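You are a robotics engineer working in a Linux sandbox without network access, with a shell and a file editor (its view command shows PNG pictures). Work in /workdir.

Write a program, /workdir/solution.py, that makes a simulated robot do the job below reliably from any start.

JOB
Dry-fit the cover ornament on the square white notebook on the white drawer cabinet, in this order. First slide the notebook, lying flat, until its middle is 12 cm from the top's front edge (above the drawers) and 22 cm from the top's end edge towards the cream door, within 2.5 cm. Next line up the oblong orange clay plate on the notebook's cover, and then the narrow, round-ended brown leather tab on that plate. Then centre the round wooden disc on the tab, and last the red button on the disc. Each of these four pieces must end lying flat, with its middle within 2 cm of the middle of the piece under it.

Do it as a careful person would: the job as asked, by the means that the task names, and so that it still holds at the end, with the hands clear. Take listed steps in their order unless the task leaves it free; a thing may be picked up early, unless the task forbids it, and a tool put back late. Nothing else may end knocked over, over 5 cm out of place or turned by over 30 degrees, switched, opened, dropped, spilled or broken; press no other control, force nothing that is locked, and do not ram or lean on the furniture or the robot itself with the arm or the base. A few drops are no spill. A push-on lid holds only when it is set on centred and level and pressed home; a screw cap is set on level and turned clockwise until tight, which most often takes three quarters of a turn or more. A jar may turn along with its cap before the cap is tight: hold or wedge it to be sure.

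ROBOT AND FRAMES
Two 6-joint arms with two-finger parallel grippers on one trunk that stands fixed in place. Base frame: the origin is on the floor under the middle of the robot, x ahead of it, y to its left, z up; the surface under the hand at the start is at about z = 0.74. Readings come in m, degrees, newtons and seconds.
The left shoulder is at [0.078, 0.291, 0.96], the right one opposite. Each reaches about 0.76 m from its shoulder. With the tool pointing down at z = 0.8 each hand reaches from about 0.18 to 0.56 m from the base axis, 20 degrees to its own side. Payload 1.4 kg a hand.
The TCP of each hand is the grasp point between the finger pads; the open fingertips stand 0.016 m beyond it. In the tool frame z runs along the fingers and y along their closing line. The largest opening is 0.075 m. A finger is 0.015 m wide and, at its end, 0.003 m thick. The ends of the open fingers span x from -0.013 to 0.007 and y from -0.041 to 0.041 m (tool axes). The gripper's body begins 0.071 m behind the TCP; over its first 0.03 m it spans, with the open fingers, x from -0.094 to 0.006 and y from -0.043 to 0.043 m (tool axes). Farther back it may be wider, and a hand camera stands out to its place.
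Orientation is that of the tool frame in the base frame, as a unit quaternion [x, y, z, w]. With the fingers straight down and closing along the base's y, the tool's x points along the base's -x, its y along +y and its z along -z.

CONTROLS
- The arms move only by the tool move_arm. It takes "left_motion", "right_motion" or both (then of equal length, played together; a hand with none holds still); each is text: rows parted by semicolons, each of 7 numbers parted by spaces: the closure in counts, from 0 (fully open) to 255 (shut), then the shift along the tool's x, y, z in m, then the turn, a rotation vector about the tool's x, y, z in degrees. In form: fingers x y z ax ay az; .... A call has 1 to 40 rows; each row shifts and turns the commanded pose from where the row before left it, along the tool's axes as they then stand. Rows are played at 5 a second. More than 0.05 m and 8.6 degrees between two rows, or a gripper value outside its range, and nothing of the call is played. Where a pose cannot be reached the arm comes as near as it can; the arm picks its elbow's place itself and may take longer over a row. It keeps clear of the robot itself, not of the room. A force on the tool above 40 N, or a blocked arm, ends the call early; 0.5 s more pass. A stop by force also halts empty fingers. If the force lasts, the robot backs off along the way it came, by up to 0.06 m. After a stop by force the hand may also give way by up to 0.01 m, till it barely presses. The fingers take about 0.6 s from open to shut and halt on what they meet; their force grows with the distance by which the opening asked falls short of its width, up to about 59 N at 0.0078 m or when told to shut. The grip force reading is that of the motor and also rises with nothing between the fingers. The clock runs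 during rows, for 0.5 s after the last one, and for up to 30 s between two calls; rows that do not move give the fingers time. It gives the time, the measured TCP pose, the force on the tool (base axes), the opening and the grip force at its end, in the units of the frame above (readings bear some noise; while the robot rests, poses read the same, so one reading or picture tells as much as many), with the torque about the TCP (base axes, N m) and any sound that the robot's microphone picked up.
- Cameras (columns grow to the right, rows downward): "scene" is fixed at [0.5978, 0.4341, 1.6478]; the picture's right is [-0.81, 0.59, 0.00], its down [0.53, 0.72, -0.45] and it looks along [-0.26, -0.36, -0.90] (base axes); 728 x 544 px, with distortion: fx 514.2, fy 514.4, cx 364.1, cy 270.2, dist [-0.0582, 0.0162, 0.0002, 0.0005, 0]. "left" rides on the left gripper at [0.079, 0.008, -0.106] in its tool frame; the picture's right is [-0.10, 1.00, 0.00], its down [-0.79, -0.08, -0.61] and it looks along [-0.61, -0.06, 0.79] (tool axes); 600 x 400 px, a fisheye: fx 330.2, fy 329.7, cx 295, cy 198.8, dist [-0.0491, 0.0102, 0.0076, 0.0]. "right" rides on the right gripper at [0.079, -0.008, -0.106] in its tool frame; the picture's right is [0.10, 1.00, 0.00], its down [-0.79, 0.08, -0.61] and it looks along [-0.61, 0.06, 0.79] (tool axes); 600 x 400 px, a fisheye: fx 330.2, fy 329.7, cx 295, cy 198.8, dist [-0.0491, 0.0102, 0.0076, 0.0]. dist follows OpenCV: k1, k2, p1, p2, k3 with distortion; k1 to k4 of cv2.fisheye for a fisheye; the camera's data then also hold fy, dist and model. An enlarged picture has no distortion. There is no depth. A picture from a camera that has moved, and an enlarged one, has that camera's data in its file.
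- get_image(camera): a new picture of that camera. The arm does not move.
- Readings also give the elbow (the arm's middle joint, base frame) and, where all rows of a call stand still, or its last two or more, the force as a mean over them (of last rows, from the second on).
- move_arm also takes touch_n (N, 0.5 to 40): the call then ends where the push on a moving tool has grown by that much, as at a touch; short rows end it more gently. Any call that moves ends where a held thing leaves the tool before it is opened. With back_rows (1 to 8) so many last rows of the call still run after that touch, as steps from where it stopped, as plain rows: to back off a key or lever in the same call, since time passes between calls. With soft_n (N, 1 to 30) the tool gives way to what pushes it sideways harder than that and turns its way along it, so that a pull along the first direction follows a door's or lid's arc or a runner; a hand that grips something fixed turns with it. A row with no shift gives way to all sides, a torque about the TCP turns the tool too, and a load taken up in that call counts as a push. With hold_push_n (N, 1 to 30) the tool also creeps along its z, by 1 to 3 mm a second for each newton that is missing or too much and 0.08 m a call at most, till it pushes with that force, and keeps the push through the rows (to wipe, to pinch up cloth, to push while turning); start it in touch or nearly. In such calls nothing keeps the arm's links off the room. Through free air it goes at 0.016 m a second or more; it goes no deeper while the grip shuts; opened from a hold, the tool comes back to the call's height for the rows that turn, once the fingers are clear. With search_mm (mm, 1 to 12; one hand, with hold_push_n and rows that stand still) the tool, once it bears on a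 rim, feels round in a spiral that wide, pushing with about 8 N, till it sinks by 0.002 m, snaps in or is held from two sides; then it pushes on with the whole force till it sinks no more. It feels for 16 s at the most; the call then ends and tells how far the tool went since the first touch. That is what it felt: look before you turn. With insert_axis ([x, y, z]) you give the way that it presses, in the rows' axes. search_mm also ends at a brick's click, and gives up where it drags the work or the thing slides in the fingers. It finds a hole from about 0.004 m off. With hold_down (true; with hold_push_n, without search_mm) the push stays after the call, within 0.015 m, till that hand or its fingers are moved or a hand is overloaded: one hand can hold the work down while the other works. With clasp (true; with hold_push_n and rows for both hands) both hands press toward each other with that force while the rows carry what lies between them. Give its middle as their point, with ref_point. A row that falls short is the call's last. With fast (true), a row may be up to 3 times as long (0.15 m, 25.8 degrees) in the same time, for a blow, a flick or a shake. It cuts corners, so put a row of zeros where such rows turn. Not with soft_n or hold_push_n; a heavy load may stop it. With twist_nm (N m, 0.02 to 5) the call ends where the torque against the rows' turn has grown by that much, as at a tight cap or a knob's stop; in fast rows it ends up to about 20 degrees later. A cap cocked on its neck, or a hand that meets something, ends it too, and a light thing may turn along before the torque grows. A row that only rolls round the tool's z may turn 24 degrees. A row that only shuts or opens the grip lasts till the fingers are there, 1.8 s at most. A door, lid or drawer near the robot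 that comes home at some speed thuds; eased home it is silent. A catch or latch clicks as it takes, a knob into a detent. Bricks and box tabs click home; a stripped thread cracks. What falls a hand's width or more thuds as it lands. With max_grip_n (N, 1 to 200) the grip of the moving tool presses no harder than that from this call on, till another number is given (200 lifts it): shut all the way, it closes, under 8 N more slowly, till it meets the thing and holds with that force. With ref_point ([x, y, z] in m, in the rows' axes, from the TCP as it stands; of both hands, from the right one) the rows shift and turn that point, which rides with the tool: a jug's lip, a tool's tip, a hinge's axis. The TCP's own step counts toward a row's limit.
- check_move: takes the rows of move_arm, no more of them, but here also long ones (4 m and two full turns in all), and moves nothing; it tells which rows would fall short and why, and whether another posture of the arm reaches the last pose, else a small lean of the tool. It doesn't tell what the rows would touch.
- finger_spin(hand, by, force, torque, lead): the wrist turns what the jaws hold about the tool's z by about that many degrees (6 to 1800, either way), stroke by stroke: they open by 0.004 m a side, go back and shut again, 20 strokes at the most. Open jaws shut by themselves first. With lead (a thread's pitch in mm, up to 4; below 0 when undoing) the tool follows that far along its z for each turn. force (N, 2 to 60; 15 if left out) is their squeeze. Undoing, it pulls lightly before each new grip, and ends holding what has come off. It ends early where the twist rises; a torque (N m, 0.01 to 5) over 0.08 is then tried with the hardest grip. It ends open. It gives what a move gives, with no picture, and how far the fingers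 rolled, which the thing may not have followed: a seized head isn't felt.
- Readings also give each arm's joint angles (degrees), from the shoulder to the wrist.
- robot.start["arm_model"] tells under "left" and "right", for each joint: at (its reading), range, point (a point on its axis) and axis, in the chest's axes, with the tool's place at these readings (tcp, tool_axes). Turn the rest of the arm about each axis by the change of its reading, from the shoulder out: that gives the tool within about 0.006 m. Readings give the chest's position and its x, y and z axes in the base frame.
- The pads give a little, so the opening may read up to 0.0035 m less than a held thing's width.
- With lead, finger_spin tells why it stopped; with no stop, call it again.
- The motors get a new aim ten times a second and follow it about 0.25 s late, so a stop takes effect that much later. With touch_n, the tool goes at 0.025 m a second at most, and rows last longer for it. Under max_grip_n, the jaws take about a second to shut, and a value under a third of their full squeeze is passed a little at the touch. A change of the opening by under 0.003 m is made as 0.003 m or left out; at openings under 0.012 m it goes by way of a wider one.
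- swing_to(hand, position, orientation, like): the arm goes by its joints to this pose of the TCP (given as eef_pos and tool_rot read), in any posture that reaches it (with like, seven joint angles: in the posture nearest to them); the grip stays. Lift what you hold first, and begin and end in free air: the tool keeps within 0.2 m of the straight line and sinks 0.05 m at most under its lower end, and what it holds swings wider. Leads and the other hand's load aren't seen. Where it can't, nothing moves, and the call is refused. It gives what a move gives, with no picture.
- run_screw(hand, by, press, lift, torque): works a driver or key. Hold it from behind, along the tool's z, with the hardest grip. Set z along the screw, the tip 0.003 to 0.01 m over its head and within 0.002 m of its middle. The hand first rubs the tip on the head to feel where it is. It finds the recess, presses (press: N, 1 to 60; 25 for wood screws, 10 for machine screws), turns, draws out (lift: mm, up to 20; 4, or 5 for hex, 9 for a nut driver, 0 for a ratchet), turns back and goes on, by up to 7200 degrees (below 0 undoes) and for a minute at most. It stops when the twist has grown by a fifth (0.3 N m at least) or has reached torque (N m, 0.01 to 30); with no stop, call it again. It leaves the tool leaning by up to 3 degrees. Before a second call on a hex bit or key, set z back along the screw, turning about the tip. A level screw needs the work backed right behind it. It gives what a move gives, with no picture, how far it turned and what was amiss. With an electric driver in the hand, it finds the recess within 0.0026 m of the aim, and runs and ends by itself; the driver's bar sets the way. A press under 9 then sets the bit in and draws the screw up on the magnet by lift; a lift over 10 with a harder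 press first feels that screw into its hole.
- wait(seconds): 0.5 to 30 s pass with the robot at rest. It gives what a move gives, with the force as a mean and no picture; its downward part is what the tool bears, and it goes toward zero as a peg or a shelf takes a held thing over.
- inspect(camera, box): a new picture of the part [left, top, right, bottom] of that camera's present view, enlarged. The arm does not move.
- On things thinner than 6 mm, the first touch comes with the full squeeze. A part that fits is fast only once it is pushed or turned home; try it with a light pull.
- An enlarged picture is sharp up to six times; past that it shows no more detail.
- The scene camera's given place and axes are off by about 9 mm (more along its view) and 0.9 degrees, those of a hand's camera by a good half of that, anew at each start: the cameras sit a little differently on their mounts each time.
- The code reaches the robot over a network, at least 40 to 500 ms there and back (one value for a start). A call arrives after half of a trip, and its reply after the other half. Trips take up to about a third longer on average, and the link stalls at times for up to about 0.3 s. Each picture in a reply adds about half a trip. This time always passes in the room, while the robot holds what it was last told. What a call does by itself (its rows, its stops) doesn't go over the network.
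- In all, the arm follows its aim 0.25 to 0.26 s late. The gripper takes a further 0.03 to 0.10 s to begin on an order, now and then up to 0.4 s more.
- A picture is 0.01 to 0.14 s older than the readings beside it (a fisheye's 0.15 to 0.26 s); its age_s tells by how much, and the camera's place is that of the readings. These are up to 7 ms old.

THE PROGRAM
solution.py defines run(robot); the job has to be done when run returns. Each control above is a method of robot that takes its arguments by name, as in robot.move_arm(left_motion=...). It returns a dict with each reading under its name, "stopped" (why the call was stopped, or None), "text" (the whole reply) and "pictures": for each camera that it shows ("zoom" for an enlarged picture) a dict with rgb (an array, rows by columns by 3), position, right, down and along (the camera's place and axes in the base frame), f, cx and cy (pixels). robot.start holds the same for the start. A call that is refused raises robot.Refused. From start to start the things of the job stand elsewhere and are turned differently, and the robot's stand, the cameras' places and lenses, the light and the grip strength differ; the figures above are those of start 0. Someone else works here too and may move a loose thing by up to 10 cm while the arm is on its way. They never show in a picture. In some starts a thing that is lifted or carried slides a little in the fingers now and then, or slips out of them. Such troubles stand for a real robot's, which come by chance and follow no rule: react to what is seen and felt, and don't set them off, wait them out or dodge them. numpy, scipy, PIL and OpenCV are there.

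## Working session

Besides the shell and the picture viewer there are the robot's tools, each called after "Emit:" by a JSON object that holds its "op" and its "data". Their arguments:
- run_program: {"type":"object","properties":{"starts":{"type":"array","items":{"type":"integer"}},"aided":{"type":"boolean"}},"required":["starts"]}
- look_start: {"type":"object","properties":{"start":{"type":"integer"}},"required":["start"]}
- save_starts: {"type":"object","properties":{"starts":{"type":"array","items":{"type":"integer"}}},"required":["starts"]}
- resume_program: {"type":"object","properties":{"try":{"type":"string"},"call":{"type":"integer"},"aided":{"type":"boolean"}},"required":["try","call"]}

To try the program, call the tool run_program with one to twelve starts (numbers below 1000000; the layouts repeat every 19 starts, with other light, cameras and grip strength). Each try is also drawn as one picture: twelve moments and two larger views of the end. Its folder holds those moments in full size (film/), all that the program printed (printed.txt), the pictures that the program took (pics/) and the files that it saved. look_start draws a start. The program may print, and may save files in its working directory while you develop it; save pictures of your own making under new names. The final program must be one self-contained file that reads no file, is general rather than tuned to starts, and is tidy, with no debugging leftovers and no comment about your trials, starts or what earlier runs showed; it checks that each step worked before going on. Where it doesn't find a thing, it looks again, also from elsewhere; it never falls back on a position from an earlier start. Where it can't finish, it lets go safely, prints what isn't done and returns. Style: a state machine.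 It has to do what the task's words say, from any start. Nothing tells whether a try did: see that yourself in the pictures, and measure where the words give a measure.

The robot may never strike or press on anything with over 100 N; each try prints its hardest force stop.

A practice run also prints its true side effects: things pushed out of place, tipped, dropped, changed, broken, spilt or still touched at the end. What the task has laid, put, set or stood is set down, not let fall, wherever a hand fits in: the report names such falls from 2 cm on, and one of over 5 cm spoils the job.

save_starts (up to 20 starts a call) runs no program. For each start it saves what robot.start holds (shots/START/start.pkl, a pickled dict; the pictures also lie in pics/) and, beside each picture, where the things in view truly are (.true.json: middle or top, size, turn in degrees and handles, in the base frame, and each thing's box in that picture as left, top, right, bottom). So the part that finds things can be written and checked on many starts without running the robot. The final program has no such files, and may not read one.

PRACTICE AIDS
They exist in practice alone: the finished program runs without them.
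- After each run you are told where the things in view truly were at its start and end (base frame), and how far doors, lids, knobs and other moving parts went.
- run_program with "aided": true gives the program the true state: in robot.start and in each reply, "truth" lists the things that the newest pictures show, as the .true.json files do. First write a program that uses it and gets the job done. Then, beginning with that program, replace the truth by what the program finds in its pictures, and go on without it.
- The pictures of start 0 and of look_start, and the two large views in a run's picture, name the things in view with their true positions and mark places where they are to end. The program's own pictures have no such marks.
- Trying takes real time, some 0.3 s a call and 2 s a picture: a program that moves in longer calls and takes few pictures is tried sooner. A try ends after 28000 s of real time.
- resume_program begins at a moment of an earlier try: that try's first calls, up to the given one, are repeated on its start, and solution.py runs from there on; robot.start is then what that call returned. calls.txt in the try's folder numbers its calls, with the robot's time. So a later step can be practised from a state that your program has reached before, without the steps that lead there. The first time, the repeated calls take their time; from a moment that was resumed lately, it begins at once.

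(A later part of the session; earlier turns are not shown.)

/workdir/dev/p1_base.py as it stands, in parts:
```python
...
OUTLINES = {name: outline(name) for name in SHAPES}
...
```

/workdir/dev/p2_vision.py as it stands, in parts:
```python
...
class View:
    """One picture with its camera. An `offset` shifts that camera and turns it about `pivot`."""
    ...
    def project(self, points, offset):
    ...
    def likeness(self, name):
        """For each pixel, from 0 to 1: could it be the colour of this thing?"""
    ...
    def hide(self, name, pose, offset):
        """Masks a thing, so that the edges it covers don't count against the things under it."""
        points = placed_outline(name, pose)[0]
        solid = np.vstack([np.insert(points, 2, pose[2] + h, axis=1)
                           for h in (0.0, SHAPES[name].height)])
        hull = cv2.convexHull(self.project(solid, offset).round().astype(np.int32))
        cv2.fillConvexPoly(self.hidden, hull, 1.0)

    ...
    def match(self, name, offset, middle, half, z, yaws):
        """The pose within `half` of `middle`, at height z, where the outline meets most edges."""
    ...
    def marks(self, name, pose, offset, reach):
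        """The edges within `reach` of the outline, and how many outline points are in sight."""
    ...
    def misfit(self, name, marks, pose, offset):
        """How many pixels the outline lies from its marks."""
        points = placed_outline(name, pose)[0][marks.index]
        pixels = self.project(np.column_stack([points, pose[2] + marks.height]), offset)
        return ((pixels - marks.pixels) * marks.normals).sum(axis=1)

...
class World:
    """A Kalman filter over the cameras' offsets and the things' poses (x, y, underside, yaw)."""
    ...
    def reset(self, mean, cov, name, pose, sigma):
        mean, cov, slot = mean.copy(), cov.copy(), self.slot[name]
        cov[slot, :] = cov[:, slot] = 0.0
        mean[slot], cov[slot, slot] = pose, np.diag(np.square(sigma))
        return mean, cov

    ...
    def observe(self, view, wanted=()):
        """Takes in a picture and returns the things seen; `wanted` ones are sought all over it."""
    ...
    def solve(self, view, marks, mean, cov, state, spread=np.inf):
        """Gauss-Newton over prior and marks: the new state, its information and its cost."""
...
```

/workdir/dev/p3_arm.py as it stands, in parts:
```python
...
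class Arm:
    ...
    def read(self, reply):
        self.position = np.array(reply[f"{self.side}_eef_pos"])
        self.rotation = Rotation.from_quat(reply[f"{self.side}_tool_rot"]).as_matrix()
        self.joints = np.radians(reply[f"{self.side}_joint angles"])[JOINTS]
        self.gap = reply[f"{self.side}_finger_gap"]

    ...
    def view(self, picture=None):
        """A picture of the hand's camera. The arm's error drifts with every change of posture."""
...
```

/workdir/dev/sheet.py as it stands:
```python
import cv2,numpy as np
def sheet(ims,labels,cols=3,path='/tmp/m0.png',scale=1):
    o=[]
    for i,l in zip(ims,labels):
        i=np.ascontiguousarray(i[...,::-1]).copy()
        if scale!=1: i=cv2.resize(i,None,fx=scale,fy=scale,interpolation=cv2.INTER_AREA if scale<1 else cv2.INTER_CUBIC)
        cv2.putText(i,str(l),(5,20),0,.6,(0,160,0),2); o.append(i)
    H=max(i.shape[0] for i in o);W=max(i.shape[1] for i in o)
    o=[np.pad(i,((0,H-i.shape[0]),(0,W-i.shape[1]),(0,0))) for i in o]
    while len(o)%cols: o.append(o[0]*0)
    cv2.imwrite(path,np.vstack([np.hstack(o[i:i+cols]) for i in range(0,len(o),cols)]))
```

```bash
cd /workdir/runs/006_start0; ls; grep -v '^     mv' dev.txt | cut -c1-220
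```

```text
calls.txt
dev.txt
film
film.png
looks.pkl
pics
printed.txt
solution.py
STATE survey None spot None 
  LOOK 0 call 3 right 1.8s pla70*[10,-1,-2d] tab54*[9,-3,-2d] dis58*[14,-6] but36*[20,18] | missed ['notebook', 'corner'] off [-0.4 -1.  13.8] [ 2.5 -1.   0. ] 
  LOOK 1 call 6 left 1.0s not92*[4,-3,-0d] dis60[4,-3] but36[4,-1] cor42*[9,-3,-0d] | missed [] off [ 4.4 -4.4  2.8] [-1.3 -2.   1.3] 
  LOOK 2 call 8 left 0.2s not95[4,-4,0d] dis57[4,-3] cor22[9,-3,-0d] | missed [] off [ 4.9 -8.9 -0.1] [-0.8 -2.5  1.3] 
STATE choose None spot None 
STATE slide notebook spot [421.6  56.2] left tilt 5 yaw -30->-30 gap 75 off [-0.  0.]
  LOOK 3 call 11 left 0.2s not94[7,-1,-1d] pla53[3,-3,-1d] tab54[3,-3,-1d] | missed [] off [ 6.  -4.2  0.1] [-0.8 -3.   0.4] 
STATE check notebook spot [421.6  56.2] left tilt 5 yaw -30->-30 gap 75 off [-0.  0.]
  LOOK 4 call 33 left 0.2s not80[6,-2,-1d] dis58[2,-3] but36[8,1] cor40[14,1,-1d] | missed [] off [ 7.  -7.6 -0. ] [-0.1 -2.1  0.3] 
  LOOK 5 call 35 left 0.2s not88[6,-2,-1d] dis57[2,-3] cor30[13,1,-1d] | missed [] off [ 6.8 -7.6  1.1] [-0.2 -2.7  0.3] 
STATE choose notebook spot [421.6  56.2] left tilt 5 yaw -30->-30 gap 75 off [-0.  0.]
STATE slide notebook spot [422.7  59.1] left tilt 0 yaw -30->-30 gap 75 off [-0.  0.]
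  LOOK 6 call 38 left 0.3s not91[4,-0,-1d] pla43[3,-2,-1d] tab32[2,-1,-1d] dis59[1,-2] cor22[11,2,-1d] | missed [] off [ 4.2 -4.8 -0. ] [-0.8 -2.4  0.6] 
STATE check notebook spot [422.7  59.1] left tilt 0 yaw -30->-30 gap 75 off [-0.  0.]
  LOOK 7 call 59 left 0.2s not77[4,-1,-1d] dis54[-0,-1] but36[6,2] cor41[11,2,-1d] | missed [] off [ 5.4 -7.2  0. ] [ 0.1 -1.9  0.7] 
  LOOK 8 call 61 left 0.2s not87[4,-1,-1d] dis58[-0,-1] cor35[11,2,-1d] | missed [] off [ 4.9 -7.3  1.7] [-0.1 -2.6  0.5] 
STATE choose notebook spot [422.7  59.1] left tilt 0 yaw -30->-30 gap 75 off [-0.  0.]
STATE slide notebook spot [420.6  60.1] left tilt 0 yaw -30->-30 gap 75 off [-0.  0.]
  LOOK 9 call 64 left 0.3s not91[4,0,-1d] pla43[3,-1,-1d] tab32[1,-1,-1d] dis58[-0,-0] cor22[10,2,-1d] | missed [] off [ 4.3 -3.6  0.2] [-0.8 -2.2  0.8] 
STATE check notebook spot [420.6  60.1] left tilt 0 yaw -30->-30 gap 75 off [-0.  0.]
  LOOK 10 call 86 left 0.2s not79[4,-0,-1d] dis52[-1,1] but36[4,3] cor41[9,2,-1d] | missed [] off [ 5.1 -6.5  0. ] [ 0.1 -1.8  0.8] 
  LOOK 11 call 88 left 0.2s not85[3,0,-1d] dis57[-1,1] cor32[10,2,-1d] | missed [] off [ 4.4 -6.1  1.8] [-0.2 -2.5  0.6] 
STATE choose notebook spot [420.6  60.1] left tilt 0 yaw -30->-30 gap 75 off [-0.  0.]
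STATE approach plate spot None right tilt 10 yaw -1->-1 gap 64 off [0. 0.]
  LOOK 12 call 92 right 0.2s not94[3,2,-1d] pla70[3,-0,-1d] tab49[2,-1,-1d] dis47[-0,-1] | missed [] off [-5.8  2.8 10.6] [1.2 0.3 1.5] 
  LOOK 13 call 100 right 0.2s not57[3,2,-1d] pla70[4,-0,-0d] tab37[2,-1,-1d] dis36[-0,-1] | missed [] off [-6.3  0.7 10.1] [1.2 0.1 1.8] 
  LOOK 14 call 102 right 0.2s not58[3,2,-1d] pla69[4,-0,-0d] tab39[2,-1,-1d] dis39[-0,-1] | missed [] off [-6.1  0.4 10. ] [1.2 0.2 1.9] 
STATE grasp plate spot None right tilt 10 yaw -1->-1 gap 64 off [0. 0.]
STATE carry plate spot None right tilt 10 yaw -1->-1 gap 64 off [0. 0.]
  LOOK 15 call 112 right 0.2s not57[2,2,-1d] tab54[3,-1,-0d] | missed [] off [-4.1 -2.7  7.4] [1.8 0.6 2.1] hold [ 4.9  0.1 10.1] 0
  LOOK 16 call 116 right 0.2s not59[3,2,-1d] dis59[-1,0] | missed [] off [-4.1 -0.   4.3] [1.4 0.1 1.4] hold [ 4.1 -0.1 11.6] -0
STATE place plate spot None right tilt 10 yaw -1->-1 gap 64 off [0. 0.]
STATE check plate spot None right tilt 10 yaw -1->-1 gap 64 off [0. 0.]
  LOOK 17 call 127 right 0.3s not89[3,1,-1d] pla70[4,0,0d] tab54[3,-0,-0d] dis29[1,0] but36[4,5] | missed [] off [ 2.3  0.3 -1.3] [1.3 0.4 1.7] 
STATE choose plate spot None right tilt 10 yaw -1->-1 gap 64 off [0. 0.]
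STATE approach tab spot None right tilt 10 yaw -0->-2 gap 46 off [0. 0.]
  LOOK 18 call 131 right 0.3s not82[4,1,-1d] pla70[4,1,0d] tab54[3,-0,-0d] dis60[1,-1] | missed [] off [3.5 0.3 1.8] [ 1.7 -0.4  2.1] 
  LOOK 19 call 135 right 0.2s not44[4,1,-1d] tab50[3,-0,-0d] | missed [] off [3.3 0.3 1.6] [ 1.7 -0.   2.3] 
STATE grasp tab spot None right tilt 10 yaw -0->-2 gap 46 off [0. 0.]
STATE carry tab spot None right tilt 10 yaw -0->-2 gap 46 off [0. 0.]
  LOOK 20 call 146 right 0.2s not63[3,2,-1d] pla70[5,0,0d] | missed [] off [ 3.1 -3.8  2.6] [1.6 1.  2.1] hold [1.6 0.2 0.4] 0
  LOOK 21 call 150 right 0.2s not69[3,1,-1d] pla39*[5,0,0d] dis59[1,-0] | missed [] off [ 2.9 -0.5 -0.5] [1.5 0.2 1.5] hold [1.6 0.2 0.4] 0
  LOOK 22 call 153 right 0.2s not70[3,1,-1d] pla44[6,-0,0d] dis55[0,-0] | missed [] off [ 2.1  0.2 -1.2] [1.6 0.3 1.7] hold [1.6 0.2 0.4] 0
STATE place tab spot None right tilt 10 yaw -0->-2 gap 46 off [0. 0.]
STATE check tab spot None right tilt 10 yaw -0->-2 gap 46 off [0. 0.]
  LOOK 23 call 164 right 0.3s not86[3,2,-1d] pla30*[4,0,-0d] tab49[4,1,-0d] dis22[0,0] but36[5,5] | missed [] off [ 1.9  0.8 -2. ] [1.7 0.2 1.8] 
STATE choose tab spot None right tilt 10 yaw -0->-2 gap 46 off [0. 0.]
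STATE approach disc spot None right tilt 20 yaw 15->44 gap 64 off [-0.  0.]
  LOOK 24 call 168 right 0.2s not50[4,1,-1d] tab30[5,1,-0d] dis60[-1,1] | missed [] off [ 5.   2.3 -3.2] [ 1.6 -0.4  2.1] 
  LOOK 25 call 172 right 0.2s dis58[-1,1] | missed [] off [ 4.9  2.2 -4.2] [ 1.4 -0.5  2.1] 
STATE grasp disc spot None right tilt 20 yaw 15->44 gap 64 off [-0.  0.]
STATE carry disc spot None right tilt 20 yaw 15->44 gap 64 off [-0.  0.]
  LOOK 26 call 185 right 0.2s not43*[-28,-1,-1d] pla47[5,2,-1d] tab49[5,-1,-1d] cor23[11,4,-1d] | missed [] off [ 3.6 -2.9  0.8] [ 0.7 -0.6  1.3] hold [-1.1 -0.2  1.3] 4
  LOOK 27 call 190 right 0.5s not41*[-37,-1,-1d] pla36*[6,2,0d] but36[6,6] cor34[11,4,-1d] | missed ['tab'] off [ 3.8 -2.1  0.5] [ 0.5 -0.4  1.4] hold [ 0.1 -0.8  1.1] 15
STATE carry disc spot [ 587.9 -127. ] right tilt 20 yaw 15->15 gap 64 off [-0.  0.]
  LOOK 28 call 193 right 0.2s tab31[5,-1,-2d] | missed [] off [ 3.6 -0.6  1.8] [ 0.7 -1.4  2.1] hold [-0.6 -0.3  1.5] 8
  LOOK 29 call 197 right 0.2s  | missed [] off [ 3.6 -0.6  1.8] [ 0.7 -1.4  2.1] hold [-0.1  0.   1.4] 6
STATE place disc spot [ 587.9 -127. ] right tilt 20 yaw 15->15 gap 64 off [-0.  0.]
STATE check disc spot [ 587.9 -127. ] right tilt 20 yaw 15->15 gap 64 off [-0.  0.]
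  LOOK 30 call 211 right 0.8s tab34[5,-1,-1d] | missed ['disc', 'plate'] off [ 4.1 -3.6  0.7] [ 1.4 -1.   2. ] 
  LOOK 31 call 213 right 0.4s  | missed ['disc'] off [ 4.1 -3.6  0.7] [ 1.4 -1.   2. ] 
STATE choose disc spot [ 587.9 -127. ] right tilt 20 yaw 15->15 gap 64 off [-0.  0.]
STATE survey disc spot [ 587.9 -127. ] right tilt 20 yaw 15->15 gap 64 off [-0.  0.]
  LOOK 32 call 216 right 0.8s not99*[5,0,-1d] pla35*[5,-1,2d] tab44[5,-0,-1d] dis57*[2,-3] but22[6,6] | missed [] off [4.5 0.8 1.7] [ 2.1 -0.3  1.4] 
  LOOK 33 call 219 left 0.3s not71[5,1,-1d] pla31[4,-1,-0d] tab40[5,-1,-1d] dis44[-1,-1] but36[6,5] cor41[11,4,-1d] | missed [] off [ 5.3 -5.4  0.8] [-0.1 -1.9  0.7] 
STATE choose disc spot [ 587.9 -127. ] right tilt 20 yaw 15->15 gap 64 off [-0.  0.]
STATE approach disc spot None right tilt 20 yaw 15->44 gap 64 off [-0.  0.]
  LOOK 34 call 223 right 0.2s not47[5,0,-1d] tab31[5,-1,-1d] dis57[-2,0] | missed [] off [ 6.8  1.1 -4.5] [1.6 0.1 1.9] 
  LOOK 35 call 228 right 0.2s dis60[-2,0] | missed [] off [ 5.   1.3 -4. ] [ 1.4 -0.3  1.9] 
STATE grasp disc spot None right tilt 20 yaw 15->44 gap 64 off [-0.  0.]
STATE carry disc spot None right tilt 20 yaw 15->44 gap 64 off [-0.  0.]
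  LOOK 36 call 241 right 0.2s not49[4,0,-1d] tab50[5,0,-1d] cor21[11,4,-1d] | missed [] off [ 4.5 -1.6 -1.6] [ 0.8 -0.2  1.2] hold [-2.6 -0.   1.8] 0
  LOOK 37 call 246 right 0.5s not73[4,-1,-1d] pla32[5,1,-0d] but36[6,5] cor34[11,4,-1d] | missed ['tab'] off [ 4.1 -1.7 -2.4] [ 0.9 -0.2  1.4] hold [-2.  -0.1  0.6] -0
STATE place disc spot None right tilt 20 yaw 15->44 gap 64 off [-0.  0.]
STATE check disc spot None right tilt 20 yaw 15->44 gap 64 off [-0.  0.]
  LOOK 38 call 258 right 0.7s not98[4,-1,-1d] pla31[5,1,-0d] dis44[3,-2] but36[6,5] | missed ['tab'] off [ 3.4  0.4 -1.7] [ 1.1 -0.1  1.6] 
STATE choose disc spot None right tilt 20 yaw 15->44 gap 64 off [-0.  0.]
STATE approach button spot None left tilt 0 yaw -15->-34 gap 44 off [0. 0.]
  LOOK 39 call 262 left 0.2s not58[3,0,-1d] but36[6,3] | missed [] off [5.2 1.2 2. ] [-0.2 -2.9  0.7] 
  LOOK 40 call 269 left 0.2s not67[3,0,-1d] pla24*[6,-3,-0d] dis56[2,0] but36[6,2] | missed [] off [4.8 0.  2.8] [ 0.1 -2.6  0.8] 
STATE grasp button spot None left tilt 0 yaw -15->-34 gap 44 off [0. 0.]
STATE carry button spot None left tilt 0 yaw -15->-34 gap 44 off [0. 0.]
  LOOK 41 call 279 left 0.4s not55[4,1,-1d] tab20[3,-0,-1d] | missed ['disc'] off [ 4.2 -8.1 -0.3] [ 0.7 -3.2  1.3] hold [1.5 0.3 0. ] 3
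  LOOK 42 call 284 left 0.4s not73[4,0,-1d] pla38[5,-1,-0d] | missed ['disc'] off [ 4.5 -5.2  0.6] [ 0.7 -1.9  1. ] hold [ 1.8  0.2 -0.9] 3
STATE carry button spot [329.1 237.9] left tilt 0 yaw -15->-15 gap 44 off [0. 0.]
  LOOK 43 call 287 left 0.2s not70[4,1,-1d] | missed [] off [ 4.9 -7.4  0.8] [ 0.4 -2.6  0.8] hold [ 2.   0.2 -0.7] -7
  LOOK 44 call 291 left 0.2s not71[4,0,-1d] | missed [] off [ 5.8 -4.8 -1. ] [-0.2 -2.9  1.1] hold [ 1.2  0.3 -0.4] 2
STATE place button spot [329.1 237.9] left tilt 0 yaw -15->-15 gap 44 off [0. 0.]
STATE check button spot [329.1 237.9] left tilt 0 yaw -15->-15 gap 44 off [0. 0.]
  LOOK 45 call 304 left 0.9s not55[4,1,-1d] but36[8,-4] | missed ['plate', 'tab', 'disc'] off [ 6.6 -8.  -0.9] [ 0.3 -3.4  0.9] 
STATE choose button spot [329.1 237.9] left tilt 0 yaw -15->-15 gap 44 off [0. 0.]
STATE survey button spot [329.1 237.9] left tilt 0 yaw -15->-15 gap 44 off [0. 0.]
  LOOK 46 call 308 right 0.4s not104[4,0,-1d] tab25*[3,-8,-1d] dis60*[3,-1] but26[7,-4] | missed [] off [ 1.6  4.1 -0.7] [ 1.5 -1.9  1.3] 
STATE choose button spot [329.1 237.9] left tilt 0 yaw -15->-15 gap 44 off [0. 0.]
STATE approach button spot None left tilt 0 yaw -15->-34 gap 44 off [0. 0.]
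  LOOK 47 call 312 left 0.2s not57[4,1,-1d] but36[7,-5] | missed [] off [ 5.6 -8.  -1.2] [ 0.5 -3.5  1.4] 
  LOOK 48 call 316 left 0.3s not67*[4,-2,-1d] pla26[6,-3,0d] dis51[2,1] but36[6,-4] | missed [] off [ 6.3 -5.  -1.4] [-0.1 -3.   1.3] 
STATE grasp button spot None left tilt 0 yaw -15->-34 gap 44 off [0. 0.]
STATE carry button spot None left tilt 0 yaw -15->-34 gap 44 off [0. 0.]
  LOOK 49 call 328 left 0.4s not55[4,-1,-0d] | missed ['disc'] off [  4.  -11.2  -1.2] [ 0.5 -3.6  1.8] hold [ 1.5 -0.   0.1] 5
  LOOK 50 call 332 left 0.4s not73[4,-1,-1d] | missed ['disc'] off [ 3.5 -5.7 -0.9] [-0.3 -2.8  1.4] hold [ 1.4  0.1 -0. ] 5
STATE carry button spot [330.1 238.2] left tilt 0 yaw -15->-15 gap 44 off [0. 0.]
  LOOK 51 call 335 left 0.2s not67[4,-1,-1d] | missed [] off [ 4.1 -7.7 -1. ] [-0.1 -2.9  1.1] hold [1.  0.4 0.3] -5
  LOOK 52 call 339 left 0.2s not71[4,-1,-0d] | missed [] off [ 5.1 -6.1 -1.3] [-0.3 -2.9  1.4] hold [0.9 0.1 0.5] -10
  LOOK 53 call 342 left 0.2s not71[4,-1,-0d] | missed [] off [ 5.3 -5.2 -1.2] [-0.3 -3.   1.6] hold [0.7 0.2 0.6] -6
STATE place button spot [330.1 238.2] left tilt 0 yaw -15->-15 gap 44 off [0. 0.]
STATE check button spot [330.1 238.2] left tilt 0 yaw -15->-15 gap 44 off [0. 0.]
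  LOOK 54 call 355 left 1.0s not57[4,-0,-0d] but36[7,-5] | missed ['plate', 'tab', 'disc'] off [ 6.9 -9.5 -2.9] [-0.1 -3.4  0.9] 
STATE choose button spot [330.1 238.2] left tilt 0 yaw -15->-15 gap 44 off [0. 0.]
STATE survey button spot [330.1 238.2] left tilt 0 yaw -15->-15 gap 44 off [0. 0.]
  LOOK 55 call 359 right 0.4s not103[4,-0,-0d] dis54*[9,8] but24[6,-5] | missed [] off [ 0.7  4.9 -0.8] [ 1.5 -2.3  1.4] 
STATE choose button spot [330.1 238.2] left tilt 0 yaw -15->-15 gap 44 off [0. 0.]
STATE slide disc spot [373.6 181.2] left tilt 0 yaw -30->-30 gap 17 off [-0.  0.]
  LOOK 56 call 362 left 0.4s not94[4,-2,-0d] tab25[4,-3,-1d] dis48*[4,-3] cor22[10,3,-1d] | missed [] off [ 4.2 -9.5  1.1] [ 0.6 -2.4  1.3] 
STATE check disc spot [373.6 181.2] left tilt 0 yaw -30->-30 gap 17 off [-0.  0.]
  LOOK 57 call 380 left 0.9s not72[4,-2,-0d] tab24*[41,-77,12d] but36[5,-3] | missed ['disc', 'plate'] off [ 4.  -8.8 -1.1] [-0.2 -3.1  1.2] 
  LOOK 58 call 382 left 0.4s not54[4,-3,-0d] pla63[6,-5,-0d] but36[6,-3] | missed ['disc'] off [ 4.7 -5.6  0.4] [-1.1 -2.8  1.3] 
STATE choose disc spot [373.6 181.2] left tilt 0 yaw -30->-30 gap 17 off [-0.  0.]
STATE survey disc spot [373.6 181.2] left tilt 0 yaw -30->-30 gap 17 off [-0.  0.]
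  LOOK 59 call 386 right 0.3s not104[4,-2,-0d] but23[6,-3] | missed ['disc'] off [1.6 2.5 0. ] [ 1.5 -1.8  1.1] 
  LOOK 60 call 389 left 0.4s not71[4,-1,-1d] pla70[4,-2,-0d] but36[5,0] cor41[9,2,-0d] | missed ['disc'] off [ 2.9 -6.4  2.3] [-0.5 -2.4  1.1] 
  LOOK 61 call 391 left 0.4s not90[4,-1,-1d] pla70[5,-2,-0d] cor21[10,2,-0d] | missed ['disc'] off [ 4.  -7.5  2.1] [-0.2 -2.7  0.9] 
  LOOK 62 call 393 left 0.3s not86[4,-1,-1d] pla70[5,-2,-0d] but36[5,1] | missed ['disc'] off [ 3.3 -7.3  0.9] [ 0.1 -2.7  1.4] 
  LOOK 63 call 395 scene 0.4s not96[4,-1,-1d] pla70[5,-1,-0d] dis44*[2,-1] but36[5,1] | missed [] off [ 2.3 -4.2  0.2] [-0.3 -0.8 -1.1] 
STATE choose disc spot [373.6 181.2] left tilt 0 yaw -30->-30 gap 17 off [-0.  0.]
STATE approach disc spot None left tilt 0 yaw 90->-33 gap 64 off [-0.  0.]
  LOOK 64 call 398 left 0.4s not48[4,-0,-1d] pla38[5,-1,-0d] but33[5,2] cor33[9,2,-0d] | missed ['disc'] off [ 5.1 -1.4  4.4] [-0.5 -2.2  1.3] 
  LOOK 65 call 400 left 0.4s not64[4,-0,-1d] pla70[5,-1,-0d] cor37[9,2,-0d] | missed ['disc'] off [ 5.1 -2.3  3.9] [-0.5 -2.2  1.2] 
STATE choose disc spot None left tilt 0 yaw 90->-33 gap 64 off [-0.  0.]
STATE survey disc spot None left tilt 0 yaw 90->-33 gap 64 off [-0.  0.]
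  LOOK 66 call 404 right 0.3s not104[4,0,-1d] but22[5,1] | missed ['disc'] off [2.  2.9 0.7] [ 1.8 -1.3  1.2] 
  LOOK 67 call 407 left 0.4s not72[4,-0,-1d] pla70[5,-0,-0d] but36[5,2] cor41[9,2,-0d] | missed ['disc'] off [ 4.1 -3.9  2.8] [-0.8 -2.2  1.2] 
  LOOK 68 call 409 left 0.4s not89[4,0,-1d] pla70[5,-1,-0d] cor22[9,2,-0d] | missed ['disc'] off [ 3.8 -5.3  1.7] [-0.5 -2.6  0.9] 
  LOOK 69 call 411 left 0.4s not87[4,0,-1d] pla70[5,-1,-0d] but36[5,2] | missed ['disc'] off [ 3.4 -5.4  1.4] [-0.2 -2.7  1.4] 
  LOOK 70 call 413 scene 0.4s not102[4,0,-1d] pla70[5,-1,-0d] but36[5,2] | missed ['disc'] off [ 1.4 -4.1  2. ] [-0.3 -0.9 -1.2] 
  LOOK 71 call 415 left 0.3s not63[4,-0,-1d] pla47[5,-0,-0d] | missed ['disc'] off [ 4.9 -6.8  1.4] [-0.6 -1.7  1.3] 
  LOOK 72 call 418 right 0.4s not96[4,-1,-1d] pla69[5,0,-0d] but25[5,2] cor40[9,2,-0d] | missed ['disc'] off [ 2.7 -0.6  1.4] [ 1.4 -0.6  1.7] 
  LOOK 73 call 420 right 0.4s not83[4,-1,-0d] pla44[6,0,-1d] but36[4,2] | missed ['disc'] off [ 2.6  1.9 -0.8] [ 1.8 -0.5  1.6] 
  LOOK 74 call 422 right 0.4s not61[4,-1,-1d] pla46[5,1,-1d] cor27[9,2,-0d] | missed ['disc'] off [2.8 2.7 0.1] [ 1.8 -0.4  1.5] 
  LOOK 75 call 425 left 0.4s not67[4,-0,-1d] pla68[5,-0,-1d] | missed ['disc'] off [ 6.4 -1.6  3.8] [-0.5 -2.3  0.7] 
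  LOOK 76 call 427 left 0.4s not88[4,0,-0d] pla70[5,-1,-1d] but36[5,2] | missed ['disc'] off [ 3.4 -1.5  3.6] [-0.  -2.5  1. ] 
  LOOK 77 call 429 left 0.4s not50[4,0,-1d] pla36[5,-1,-1d] but29[4,2] cor43[9,2,-0d] | missed ['disc'] off [ 4.7 -1.5  3.2] [-0.3 -2.3  1.1] 
STATE survey disc spot None left tilt 0 yaw 90->-33 gap 64 off [-0.  0.]
STATE give_up disc spot None left tilt 0 yaw 90->-33 gap 64 off [-0.  0.]
mounts left 24 [ 4.3 -3.5  0.3] [0.2 0.3 0.2]
mounts right 12 [ 5.8  0.5 -8.3] [0.2 0.2 0.2]
final {'notebook': array([427. ,  51.1]), 'plate': array([421.6,  58.2]), 'tab': array([415.3,  73.4]), 'disc': array([381. , 155.6]), 'button': array([329.4, 243. ]), 'corner': array([301.9, 281.8])} truth {'notebook': 
```

```bash
cd /workdir/dev; cat > lk.py <<'E'
import pickle,sys,time
exec(open('/workdir/dev/p1_base.py').read()+open('/workdir/dev/p2_vision.py').read())
sys.path.insert(0,'/workdir/dev')
from sheet import sheet
np.set_printoptions(precision=1,suppress=True,linewidth=200)
def load(run):
    import glob
    return pickle.load(open(glob.glob(f'/workdir/runs/{run}*/looks.pkl')[0],'rb'))
def mk(e):
    pic=dict(e['pic']); pic['rgb']=cv2.imdecode(pic['rgb'],1)
    v=View(pic,e['camera'],e['pivot']); v.centre=e['centre'].copy()
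    w=World(); w.mean=e['mean'].copy(); w.cov=e['cov'].copy(); w.known=dict(e['known'])
    return v,w
def draw(e,v,seen,off=None,scale=1,crop=None):
    out=cv2.resize(v.picture['rgb'],None,fx=scale,fy=scale,interpolation=cv2.INTER_CUBIC)
    col={'notebook':(0,200,0),'plate':(0,255,255),'tab':(0,0,255),'disc':(0,255,0),'button':(255,255,0),'corner':(0,0,255)}
    for n,px in seen.items():
        for u in px: cv2.circle(out,(int(((u[0]+.5)*scale-.5)*16),int(((u[1]+.5)*scale-.5)*16)),20,col[n],-1,cv2.LINE_AA,4)
    if crop is not None:
        c=np.clip(np.array(crop)*scale,[200,150],np.array(out.shape[1::-1])-[200,150]).astype(int); out=out[c[1]-150:c[1]+150,c[0]-200:c[0]+200]
    return out
if __name__=='__main__':
    ims=[];lb=[]
    opts=[a for a in sys.argv[1:] if '=' in a]; O=dict(a.split('=') for a in opts)
    for a in sys.argv[1:]:
        if '=' in a: continue
        run,idx=a.split(':'); L=load(run)
        for i in map(int,idx.split(',')):
            e=L[i]; v,w=mk(e); crop=None
            if 'crop' in O:
                p=e['after'][w.slot[O['crop']]]; crop=v.project(p[:3],e['after'][w.slot[v.camera]])
            ims.append(draw(e,v,{} if 'raw' in O else {n:s[1] for n,s in e['seen'].items()},scale=float(O.get('z',1)),crop=crop)); lb.append(f"{run} {i} {e['state']}")
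    sheet(ims,lb,cols=int(O.get('cols',3 if 'crop' not in O else 4)),scale=float(O.get('s',.85 if 'crop' not in O else 1)))
E
python3 lk.py 006:21,23,26,27,30,37,38,41,42,45,46,59
```

```text
(no output)
```

View /tmp/m0.png

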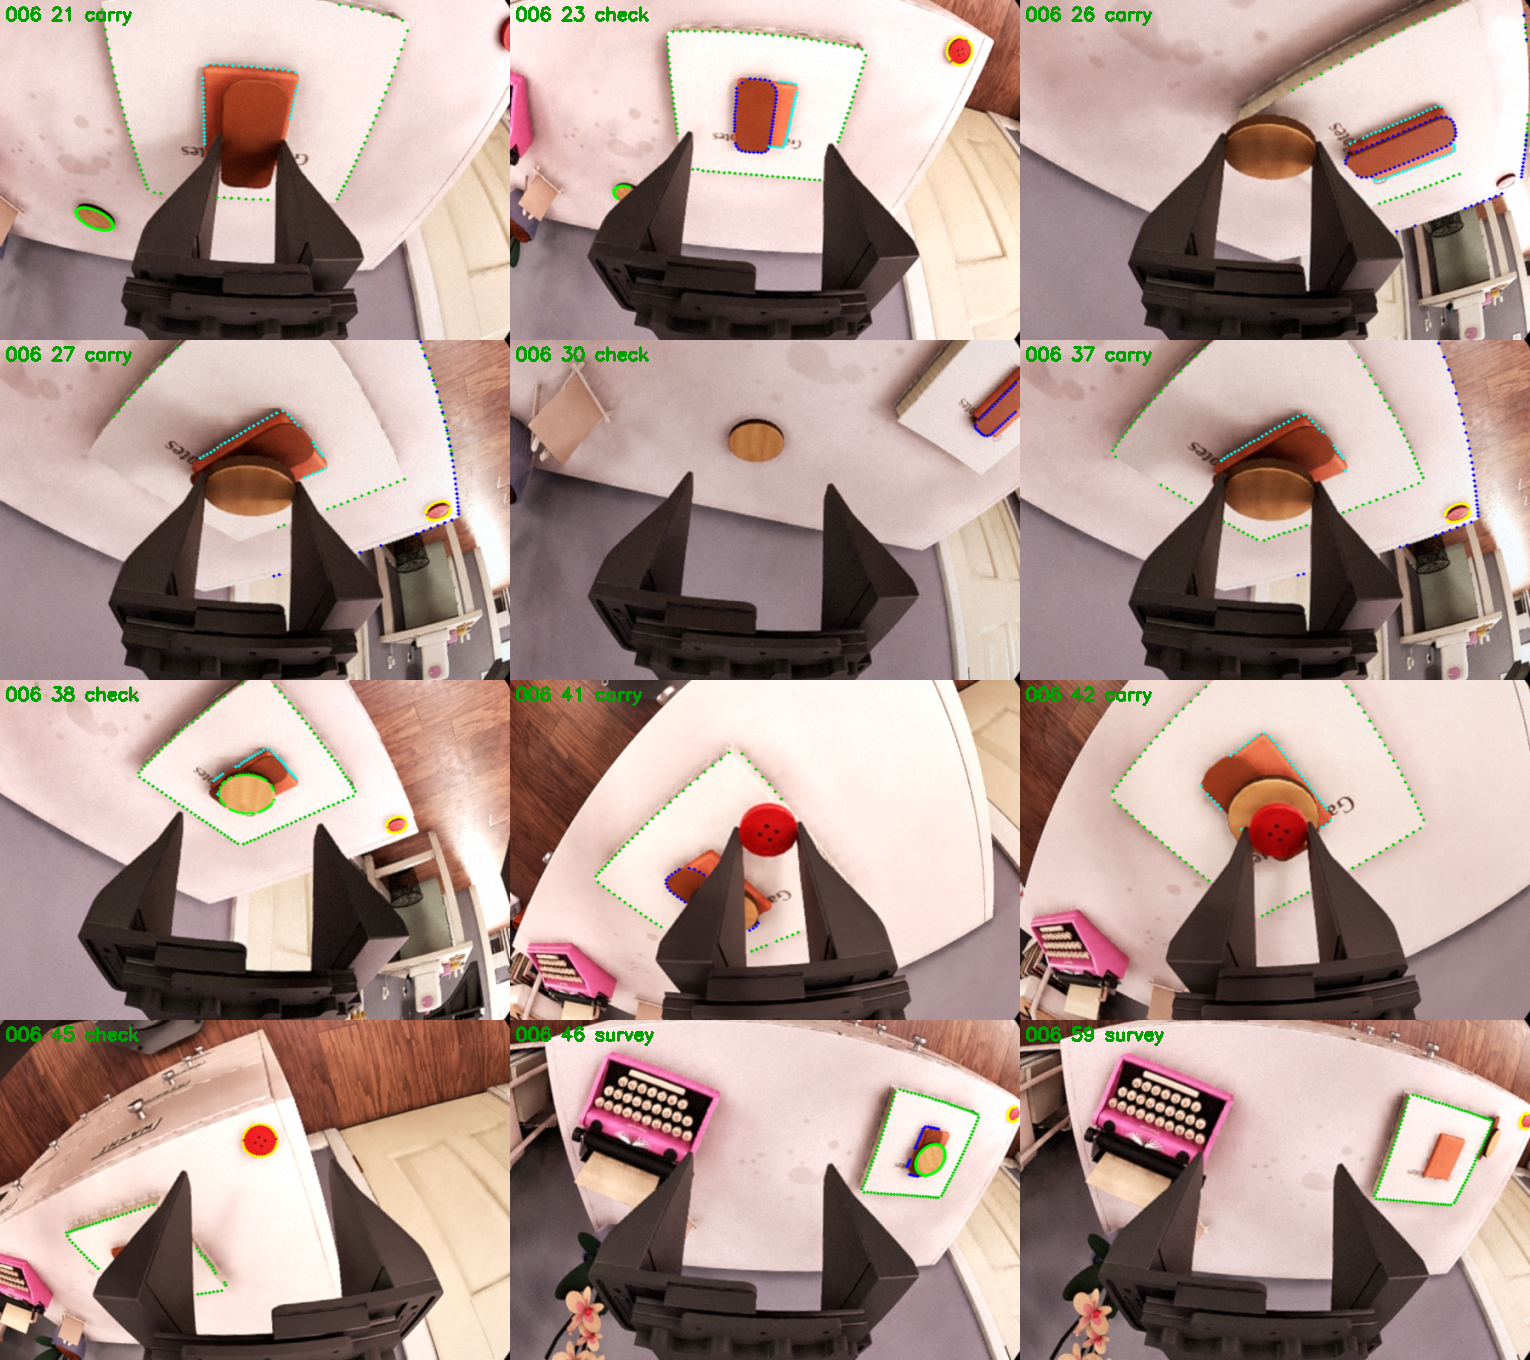

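```bash
cd /workdir/dev; cat > /tmp/dbg.py <<'E'
exec(open('/workdir/dev/lk.py').read().split("if __name__")[0])
L=load('006')
orig=World.refine
def ref(s,view,name,guess,least_in_sight,held=False):
    r=orig(s,view,name,guess,least_in_sight,held)
    if name in WATCH:
        if guess is None: print('   ',name,'no guess'); return r
        m,ins=view.marks(name,guess,s[view.camera],0.003)
        print('   ',name,'guess',guess[:3]*1000,'marks',len(m.index),'in sight',ins,'of',len(OUTLINES[name][0]),'->',None if r is None else (len(r.marks.index),r.pose[:2]*1000))
    return r
World.refine=ref
ims=[];lb=[]
for i,WATCH in [(30,['disc']),(31,['disc']),(27,['tab','notebook']),(37,['tab']),(38,['tab']),(42,['disc']),(50,['disc']),(46,['plate','tab'])]:
    e=L[i]; v,w=mk(e)
    if e['held']: v.hide(*e['held'],w[v.camera])
    print(i,{n:e['truth'][n][:3]*1000 for n in WATCH},{n:w[n][:3]*1000 for n in WATCH})
    w.observe(v,e['wanted'])
    c=v.project(w[WATCH[0]][:3],w[v.camera])
    def cr(a):
        a=np.dstack([a]*3) if a.ndim==2 else a
        return cv2.resize(cv2.getRectSubPix(np.clip(a,0,255).astype(np.uint8),(200,150),tuple(c)),None,fx=2,fy=2)
    ims+=[cr(v.picture['rgb']),cr(v.likeness(WATCH[0])*255),cr(v.hidden*255),cr((v.hue+10)*4)]; lb+=[i,'like','hidden','hue']
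sheet(ims,lb,cols=8,scale=.5)
E
python3 /tmp/dbg.py; grep -n -A26 'STATE place tab' ../runs/006_start0/dev.txt | cut -c1-200
```

```text
30 {'disc': array([ 592., -125.,  740.])} {'disc': array([ 591.7, -125.1,  740. ])}
    disc guess [ 597.7 -125.1  740. ] marks 60 in sight 60 of 60 -> None
    disc guess [ 596. -124.  740.] marks 60 in sight 60 of 60 -> None
31 {'disc': array([ 592., -125.,  740.])} {'disc': array([ 591.7, -125.1,  740. ])}
    disc guess [ 597.7 -127.1  740. ] marks 60 in sight 60 of 60 -> None
    disc guess [ 598. -126.  740.] marks 60 in sight 60 of 60 -> None
27 {'tab': array([419.,  47., 768.]), 'notebook': array([423.,  51., 740.])} {'tab': array([423.9,  46.2, 769.1]), 'notebook': array([395.4,  50.3, 741.5])}
    tab guess [421.9  40.2 769.1] marks 30 in sight 35 of 54 -> None
    tab guess [421.3  40.2 768.3] marks 26 in sight 35 of 54 -> None
    tab guess [342. 322. 740.] marks 26 in sight 44 of 54 -> None
    notebook guess [387.4  52.3 741.5] marks 36 in sight 62 of 104 -> (41, array([386.6,  49.5]))
37 {'tab': array([419.,  47., 768.])} {'tab': array([423.7,  47.2, 769. ])}
    tab guess [421.7  41.2 769. ] marks 28 in sight 34 of 54 -> None
    tab guess [422.5  42.  768.1] marks 29 in sight 35 of 54 -> None
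    tab guess [342. 322. 740.] marks 20 in sight 43 of 54 -> None
38 {'tab': array([419.,  47., 768.])} {'tab': array([423.5,  46.9, 769. ])}
    tab guess [421.5  36.9 769. ] marks 27 in sight 35 of 54 -> None
    tab guess [422.4  37.6 768.1] marks 28 in sight 34 of 54 -> None
    tab guess [420.3  36.3 768.1] marks 27 in sight 38 of 54 -> None
42 {'disc': array([425.,  53., 770.])} {'disc': array([427.3,  53.6, 770.7])}
    disc guess [427.3  51.6 770.7] marks 38 in sight 38 of 60 -> None
    disc guess [427.4  50.7 771.1] marks 38 in sight 38 of 60 -> None
    disc guess [427.1  51.7 771.1] marks 38 in sight 38 of 60 -> None
50 {'disc': array([425.,  53., 770.])} {'disc': array([427. ,  53.8, 770.9])}
    disc guess [429.   47.8 770.9] marks 38 in sight 38 of 60 -> None
    disc guess [428.   49.  771.1] marks 38 in sight 38 of 60 -> None
    disc guess [427.2  48.3 771.1] marks 39 in sight 39 of 60 -> None
46 {'plate': array([418.,  54., 760.]), 'tab': array([419.,  47., 768.])} {'plate': array([422.9,  53. , 760. ]), 'tab': array([422.2,  46.5, 769.1])}
    tab guess [412.2  30.5 769.1] marks 29 in sight 38 of 54 -> (25, array([418.7,  37. ]))
    plate guess [414.9  45.  760. ] marks 26 in sight 35 of 70 -> None
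174:STATE place tab spot None right tilt 10 yaw -0->-2 gap 46 off [0. 0.]
175-     mv 154 r nudge<lower<place tip [425.8  52.5 781. ] lag [0.2 3.4 8.3] [ 0.5 -0.7 -0.3] gap 31.0 F [-0.4, 0.5, 0.8]
176-     mv 155 r nudge<lower<place tip [424.6  51.5 774.6] lag [-0.7  3.8  6.5] [ 0.2 -0.5 -0.3] gap 31.0 F [1.0, 1.2, 0.9]
177-     mv 156 r nudge<lower<place tip [425.2  49.4 771.1] lag [-0.4  2.3  6. ] [ 0.2 -0.4 -0.3] gap 31.0 F [0.9, 1.4, 1.3]
178-     mv 157 r nudge<lower<place tip [425.6  49.7 770.6] lag [-0.   2.6  8.5] [ 0.2 -0.5 -0.3] gap 31.0 F [1.4, 1.3, 2.1]
179-     mv 158 r nudge<lower<place tip [425.6  49.7 770.2] lag [-0.   2.5 11.1] [ 0.3 -0.5 -0.3] gap 31.0 F [-0.2, 0.4, 2.2]
180-     mv 159 r nudge<bear<release tip [425.8  49.6 770.7] lag [0.2 2.4 1.5] [ 0.3 -0.5 -0.3] gap 31.0 F [-0.4, 0.7, -0.3]
181-     mv 160 r set_gap<release<place tip [426.   49.3 770.9] lag [0.3 2.2 1.7] [ 0.2 -0.7 -0.1] gap 40.2 F [3.2, 3.7, 1.0]
182-     mv 161 r nudge<rise<place tip [422.9  45.6 814.4] lag [ -2.4  -1.2 -10.1] [-0.8  0.5 -0.1] gap 40.2 F [3.7, 5.0, -1.0]
183-STATE check tab spot None right tilt 10 yaw -0->-2 gap 46 off [0. 0.]
184-     mv 162 r set_gap<check tip [422.4  45.9 813.9] lag [ -2.9  -0.9 -10.6] [-0.8  0.6  0.1] gap 75.0 F [-1.3, -1.4, -0.4]
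185-     mv 163 r go<travel<overlook tip [377.9  51.1 853.2] lag [-0.5 -0.1 -6.2] [-0.3  0.7  0.5] gap 75.0 F [4.3, 5.0, 0.2]
186-  LOOK 23 call 164 right 0.3s not86[3,2,-1d] pla30*[4,0,-0d] tab49[4,1,-0d] dis22[0,0] but36[5,5] | missed [] off [ 1.9  0.8 -2. ] [1.7 0.2 1.8] 
187-STATE choose tab spot None right tilt 10 yaw -0->-2 gap 46 off [0. 0.]
188-STATE approach disc spot None right tilt 20 yaw 15->44 gap 64 off [-0.  0.]
189-     mv 165 r go<travel<overlook tip [378.1  51.7 877.9] lag [ 0.3  0.  -2.1] [-0.  -0.1  0.1] gap 75.0 F [-3.7, -4.2, -1.9]
190-     mv 166 r go<travel<overlook tip [ 530.2 -144.1  884.1] lag [-0.5 -0.7  4.1] [-0.3  0.1 -0.3] gap 75.0 F [3.1, 1.6, 0.9]
191-     mv 167 r go<travel<overlook tip [ 532.7 -142.1  843.4] lag [ 1.7  1.2 10.3] [ 0.  -0.9 -0.2] gap 75.0 F [0.4, 0.0, 2.8]
192-  LOOK 24 call 168 right 0.2s not50[4,1,-1d] tab30[5,1,-0d] dis60[-1,1] | missed [] off [ 5.   2.3 -3.2] [ 1.6 -0.4  2.1] 
193-     mv 169 r set_gap<approach tip [ 535.3 -140.8  840.3] lag [1.  1.  8.5] [-0.  -0.9  0. ] gap 63.0 F [-1.1, 0.2, 1.0]
194-     mv 170 r go<approach tip [ 587.8 -126.8  782.6] lag [-0.4  0.2  6. ] [ 0.1 -0.9 -0.2] gap 63.0 F [-8.7, -3.4, 0.5]
195-     mv 171 r nudge<settle<approach tip [ 588.2 -127.4  767.1] lag [-0.  -0.1  4.6] [-0.  -0.5 -0.1] gap 63.0 F [0.6, 0.7, 0.7]
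196-  LOOK 25 call 172 right 0.2s dis58[-1,1] | missed [] off [ 4.9  2.2 -4.2] [ 1.4 -0.5  2.1] 
197-STATE grasp disc spot None right tilt 20 yaw 15->44 gap 64 off [-0.  0.]
198-     mv 173 r nudge<lower<grasp tip [ 589.8 -126.9  763.7] lag [ 1.5  0.6 10.1] [ 0.  -0.9 -0.1] gap 63.0 F [0.2, 0.5, 1.3]
199-     mv 174 r nudge<lower<grasp tip [ 587.9 -127.7  753.2] lag [ 0.8 -0.2  7.6] [ 0.  -0.7 -0.1] gap 63.0 F [-5.3, -2.1, 1.7]
200-     mv 175 r nudge<lower<grasp tip [ 588.7 -127.4  750. ] lag [1.6 0.1 8.9] [ 0.  -0.8 -0.1] gap 63.0 F [0.5, -0.1, 1.2]
```

View /tmp/m0.png

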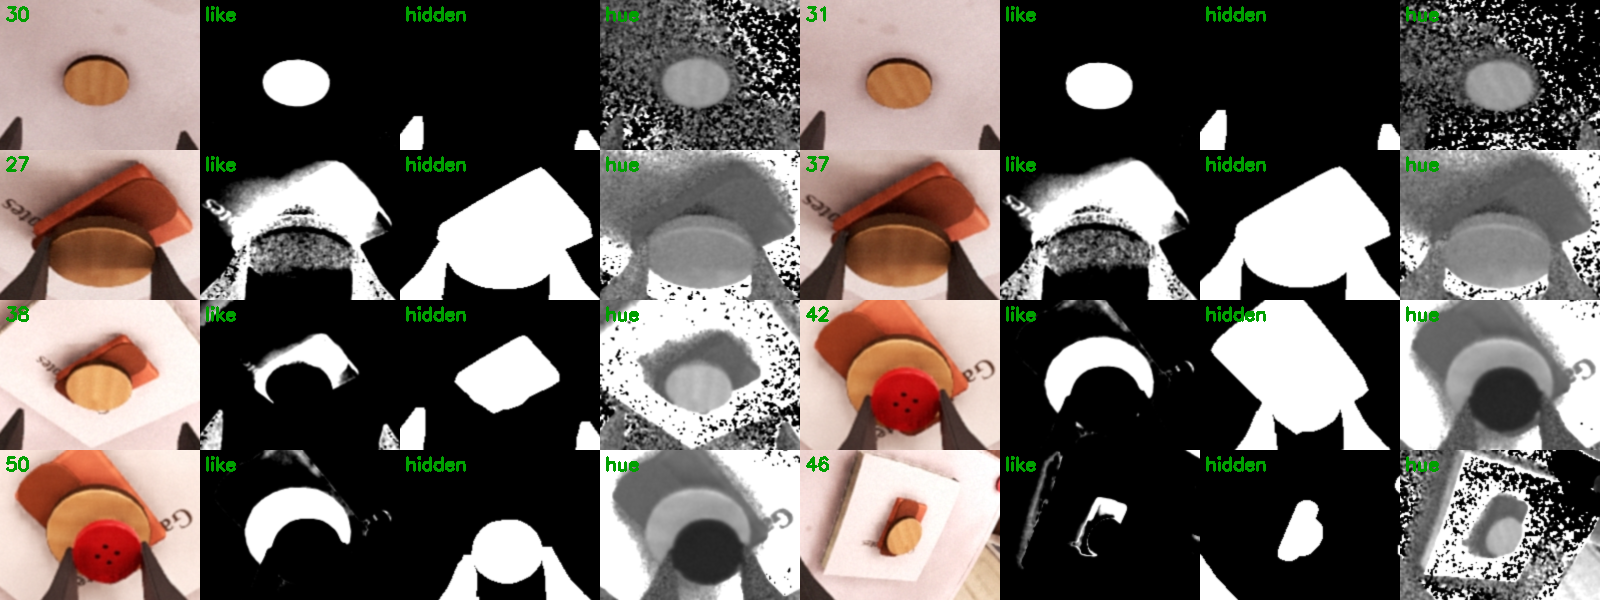

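```bash
cd /workdir/dev; cat > /tmp/dbg2.py <<'E'
exec(open('/workdir/dev/lk.py').read().split("if __name__")[0])
import json,glob
sz={}
for f in glob.glob('/workdir/shots/*/pics/000_scene.true.json'):
    for t in json.load(open(f))['things']:
        if 'size' in t and 'typewriter ' not in t['name']: sz.setdefault(t['name'],set()).add(tuple(t['size']))
for k,v in sz.items(): print(k,sorted(v)[:6])
L=load('006')
for i,n in [(30,'disc'),(24,'disc'),(42,'disc')]:
    e=L[i]; v,w=mk(e)
    if e['held']: v.hide(*e['held'],w[v.camera])
    guess=v.match(n,w[v.camera],w[n][:2],[.015,.015],w[n][2],[0])[1]
    prior=w.reset(w.mean,w.cov,n,guess,[.02,.02,.002,.3]); st=prior[0]; sl,cam=w.slot[n],w.slot[v.camera]
    print(i,'cam sigma',np.sqrt(np.diag(w.cov))[cam]*1000)
    for reach in (.005,.003,.002,.002):
        m,ins=v.marks(n,st[sl],st[cam],reach); st=w.solve(v,{n:m},*prior,st,spread=reach*500)[0]
    print(st[sl]*1000,st[cam]*1000,v.misfit(n,m,st[sl],st[cam]))
ims=[];lb=[]
for i in (0,12,13,17,18,1):
    v,w=mk(L[i]); ims.append(v.picture['rgb'][100:260,150:450]); lb.append(i)
sheet(ims,lb,cols=3,scale=1.7)
E
python3 /tmp/dbg2.py
```

```text
notebook [(0.16, 0.16, 0.02)]
side cabinet top [(0.72, 0.395)]
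polymer clay slab [(0.07, 0.05, 0.008)]
stiff leather tab [(0.08, 0.032, 0.002)]
wooden magnet blank [(0.052, 0.049, 0.008)]
coat button [(0.03, 0.03, 0.005)]
30 cam sigma [ 4.7  4.8  3.5 25.8 26.4 26.6]
[ 594.7 -124.7  740.2  129.9] [  3.9  -0.6   1.2  15.5 -14.2  36.4] [-1.2 -1.2 -1.1 -1.  -0.9 -1.1 -1.2 -1.1 -1.2 -1.2 -1.2 -1.3 -1.4 -1.5 -1.5 -1.6 -1.7 -1.7 -1.8 -1.8 -2.1 -1.5 -1.1 -1.4 -1.6 -1.7 -1.7 -1.7 -1.6 -1.7 -1.8 -1.6 -1.5 -1.6 -1.5 -1.5 -1.5 -1.6 -1.6
 -1.6 -1.5 -1.5 -1.4 -1.2 -1.  -1.1 -1.6 -2.4 -2.4 -2.1 -2.1 -2.2 -1.9 -1.8 -1.7 -1.6 -1.6 -1.6 -1.4 -1.4]
24 cam sigma [ 5.1  5.1  3.8 31.5 31.5 32.1]
[ 583.3 -129.2  740.7  -45. ] [ 2.   0.9 -3.2 25.   2.9 32.1] [ 0.   0.1  0.1  0.1  0.1 -0.1 -0.3 -0.3 -0.2 -0.2 -0.4 -0.6 -0.7 -0.6 -0.5 -0.3 -0.4 -0.7 -0.9 -1.   0.7  0.5  0.3 -0.1 -0.2 -0.2 -0.2 -0.2 -0.2 -0.3 -0.3 -0.4 -0.2 -0.2 -0.4 -0.4 -0.3 -0.4 -0.4
 -0.3 -0.2  0.   0.2  0.4  0.4 -1.2 -1.1 -1.1 -0.9 -0.8 -0.5 -0.4 -0.4 -0.2 -0.1 -0.2  0.   0.2  0.1  0.1]
42 cam sigma [ 4.1  4.1  3.1 24.  23.5 23.9]
[428.8  49.7 771.   90.2] [  4.1  -8.1  -0.9  10.9 -55.   22.4] [-3.  -3.3 -3.5 -3.  -3.  -3.1 -2.7 -2.8 -3.  -2.9 -3.  -2.8 -2.9 -2.9 -2.8 -3.1 -2.8 -3.1 -3.  -2.9 -3.2 -3.1 -3.2 -3.1 -2.9 -3.3 -3.  -3.2 -3.1 -2.7 -2.4 -2.7 -3.2 -3.  -3.  -2.5 -2.8]
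```

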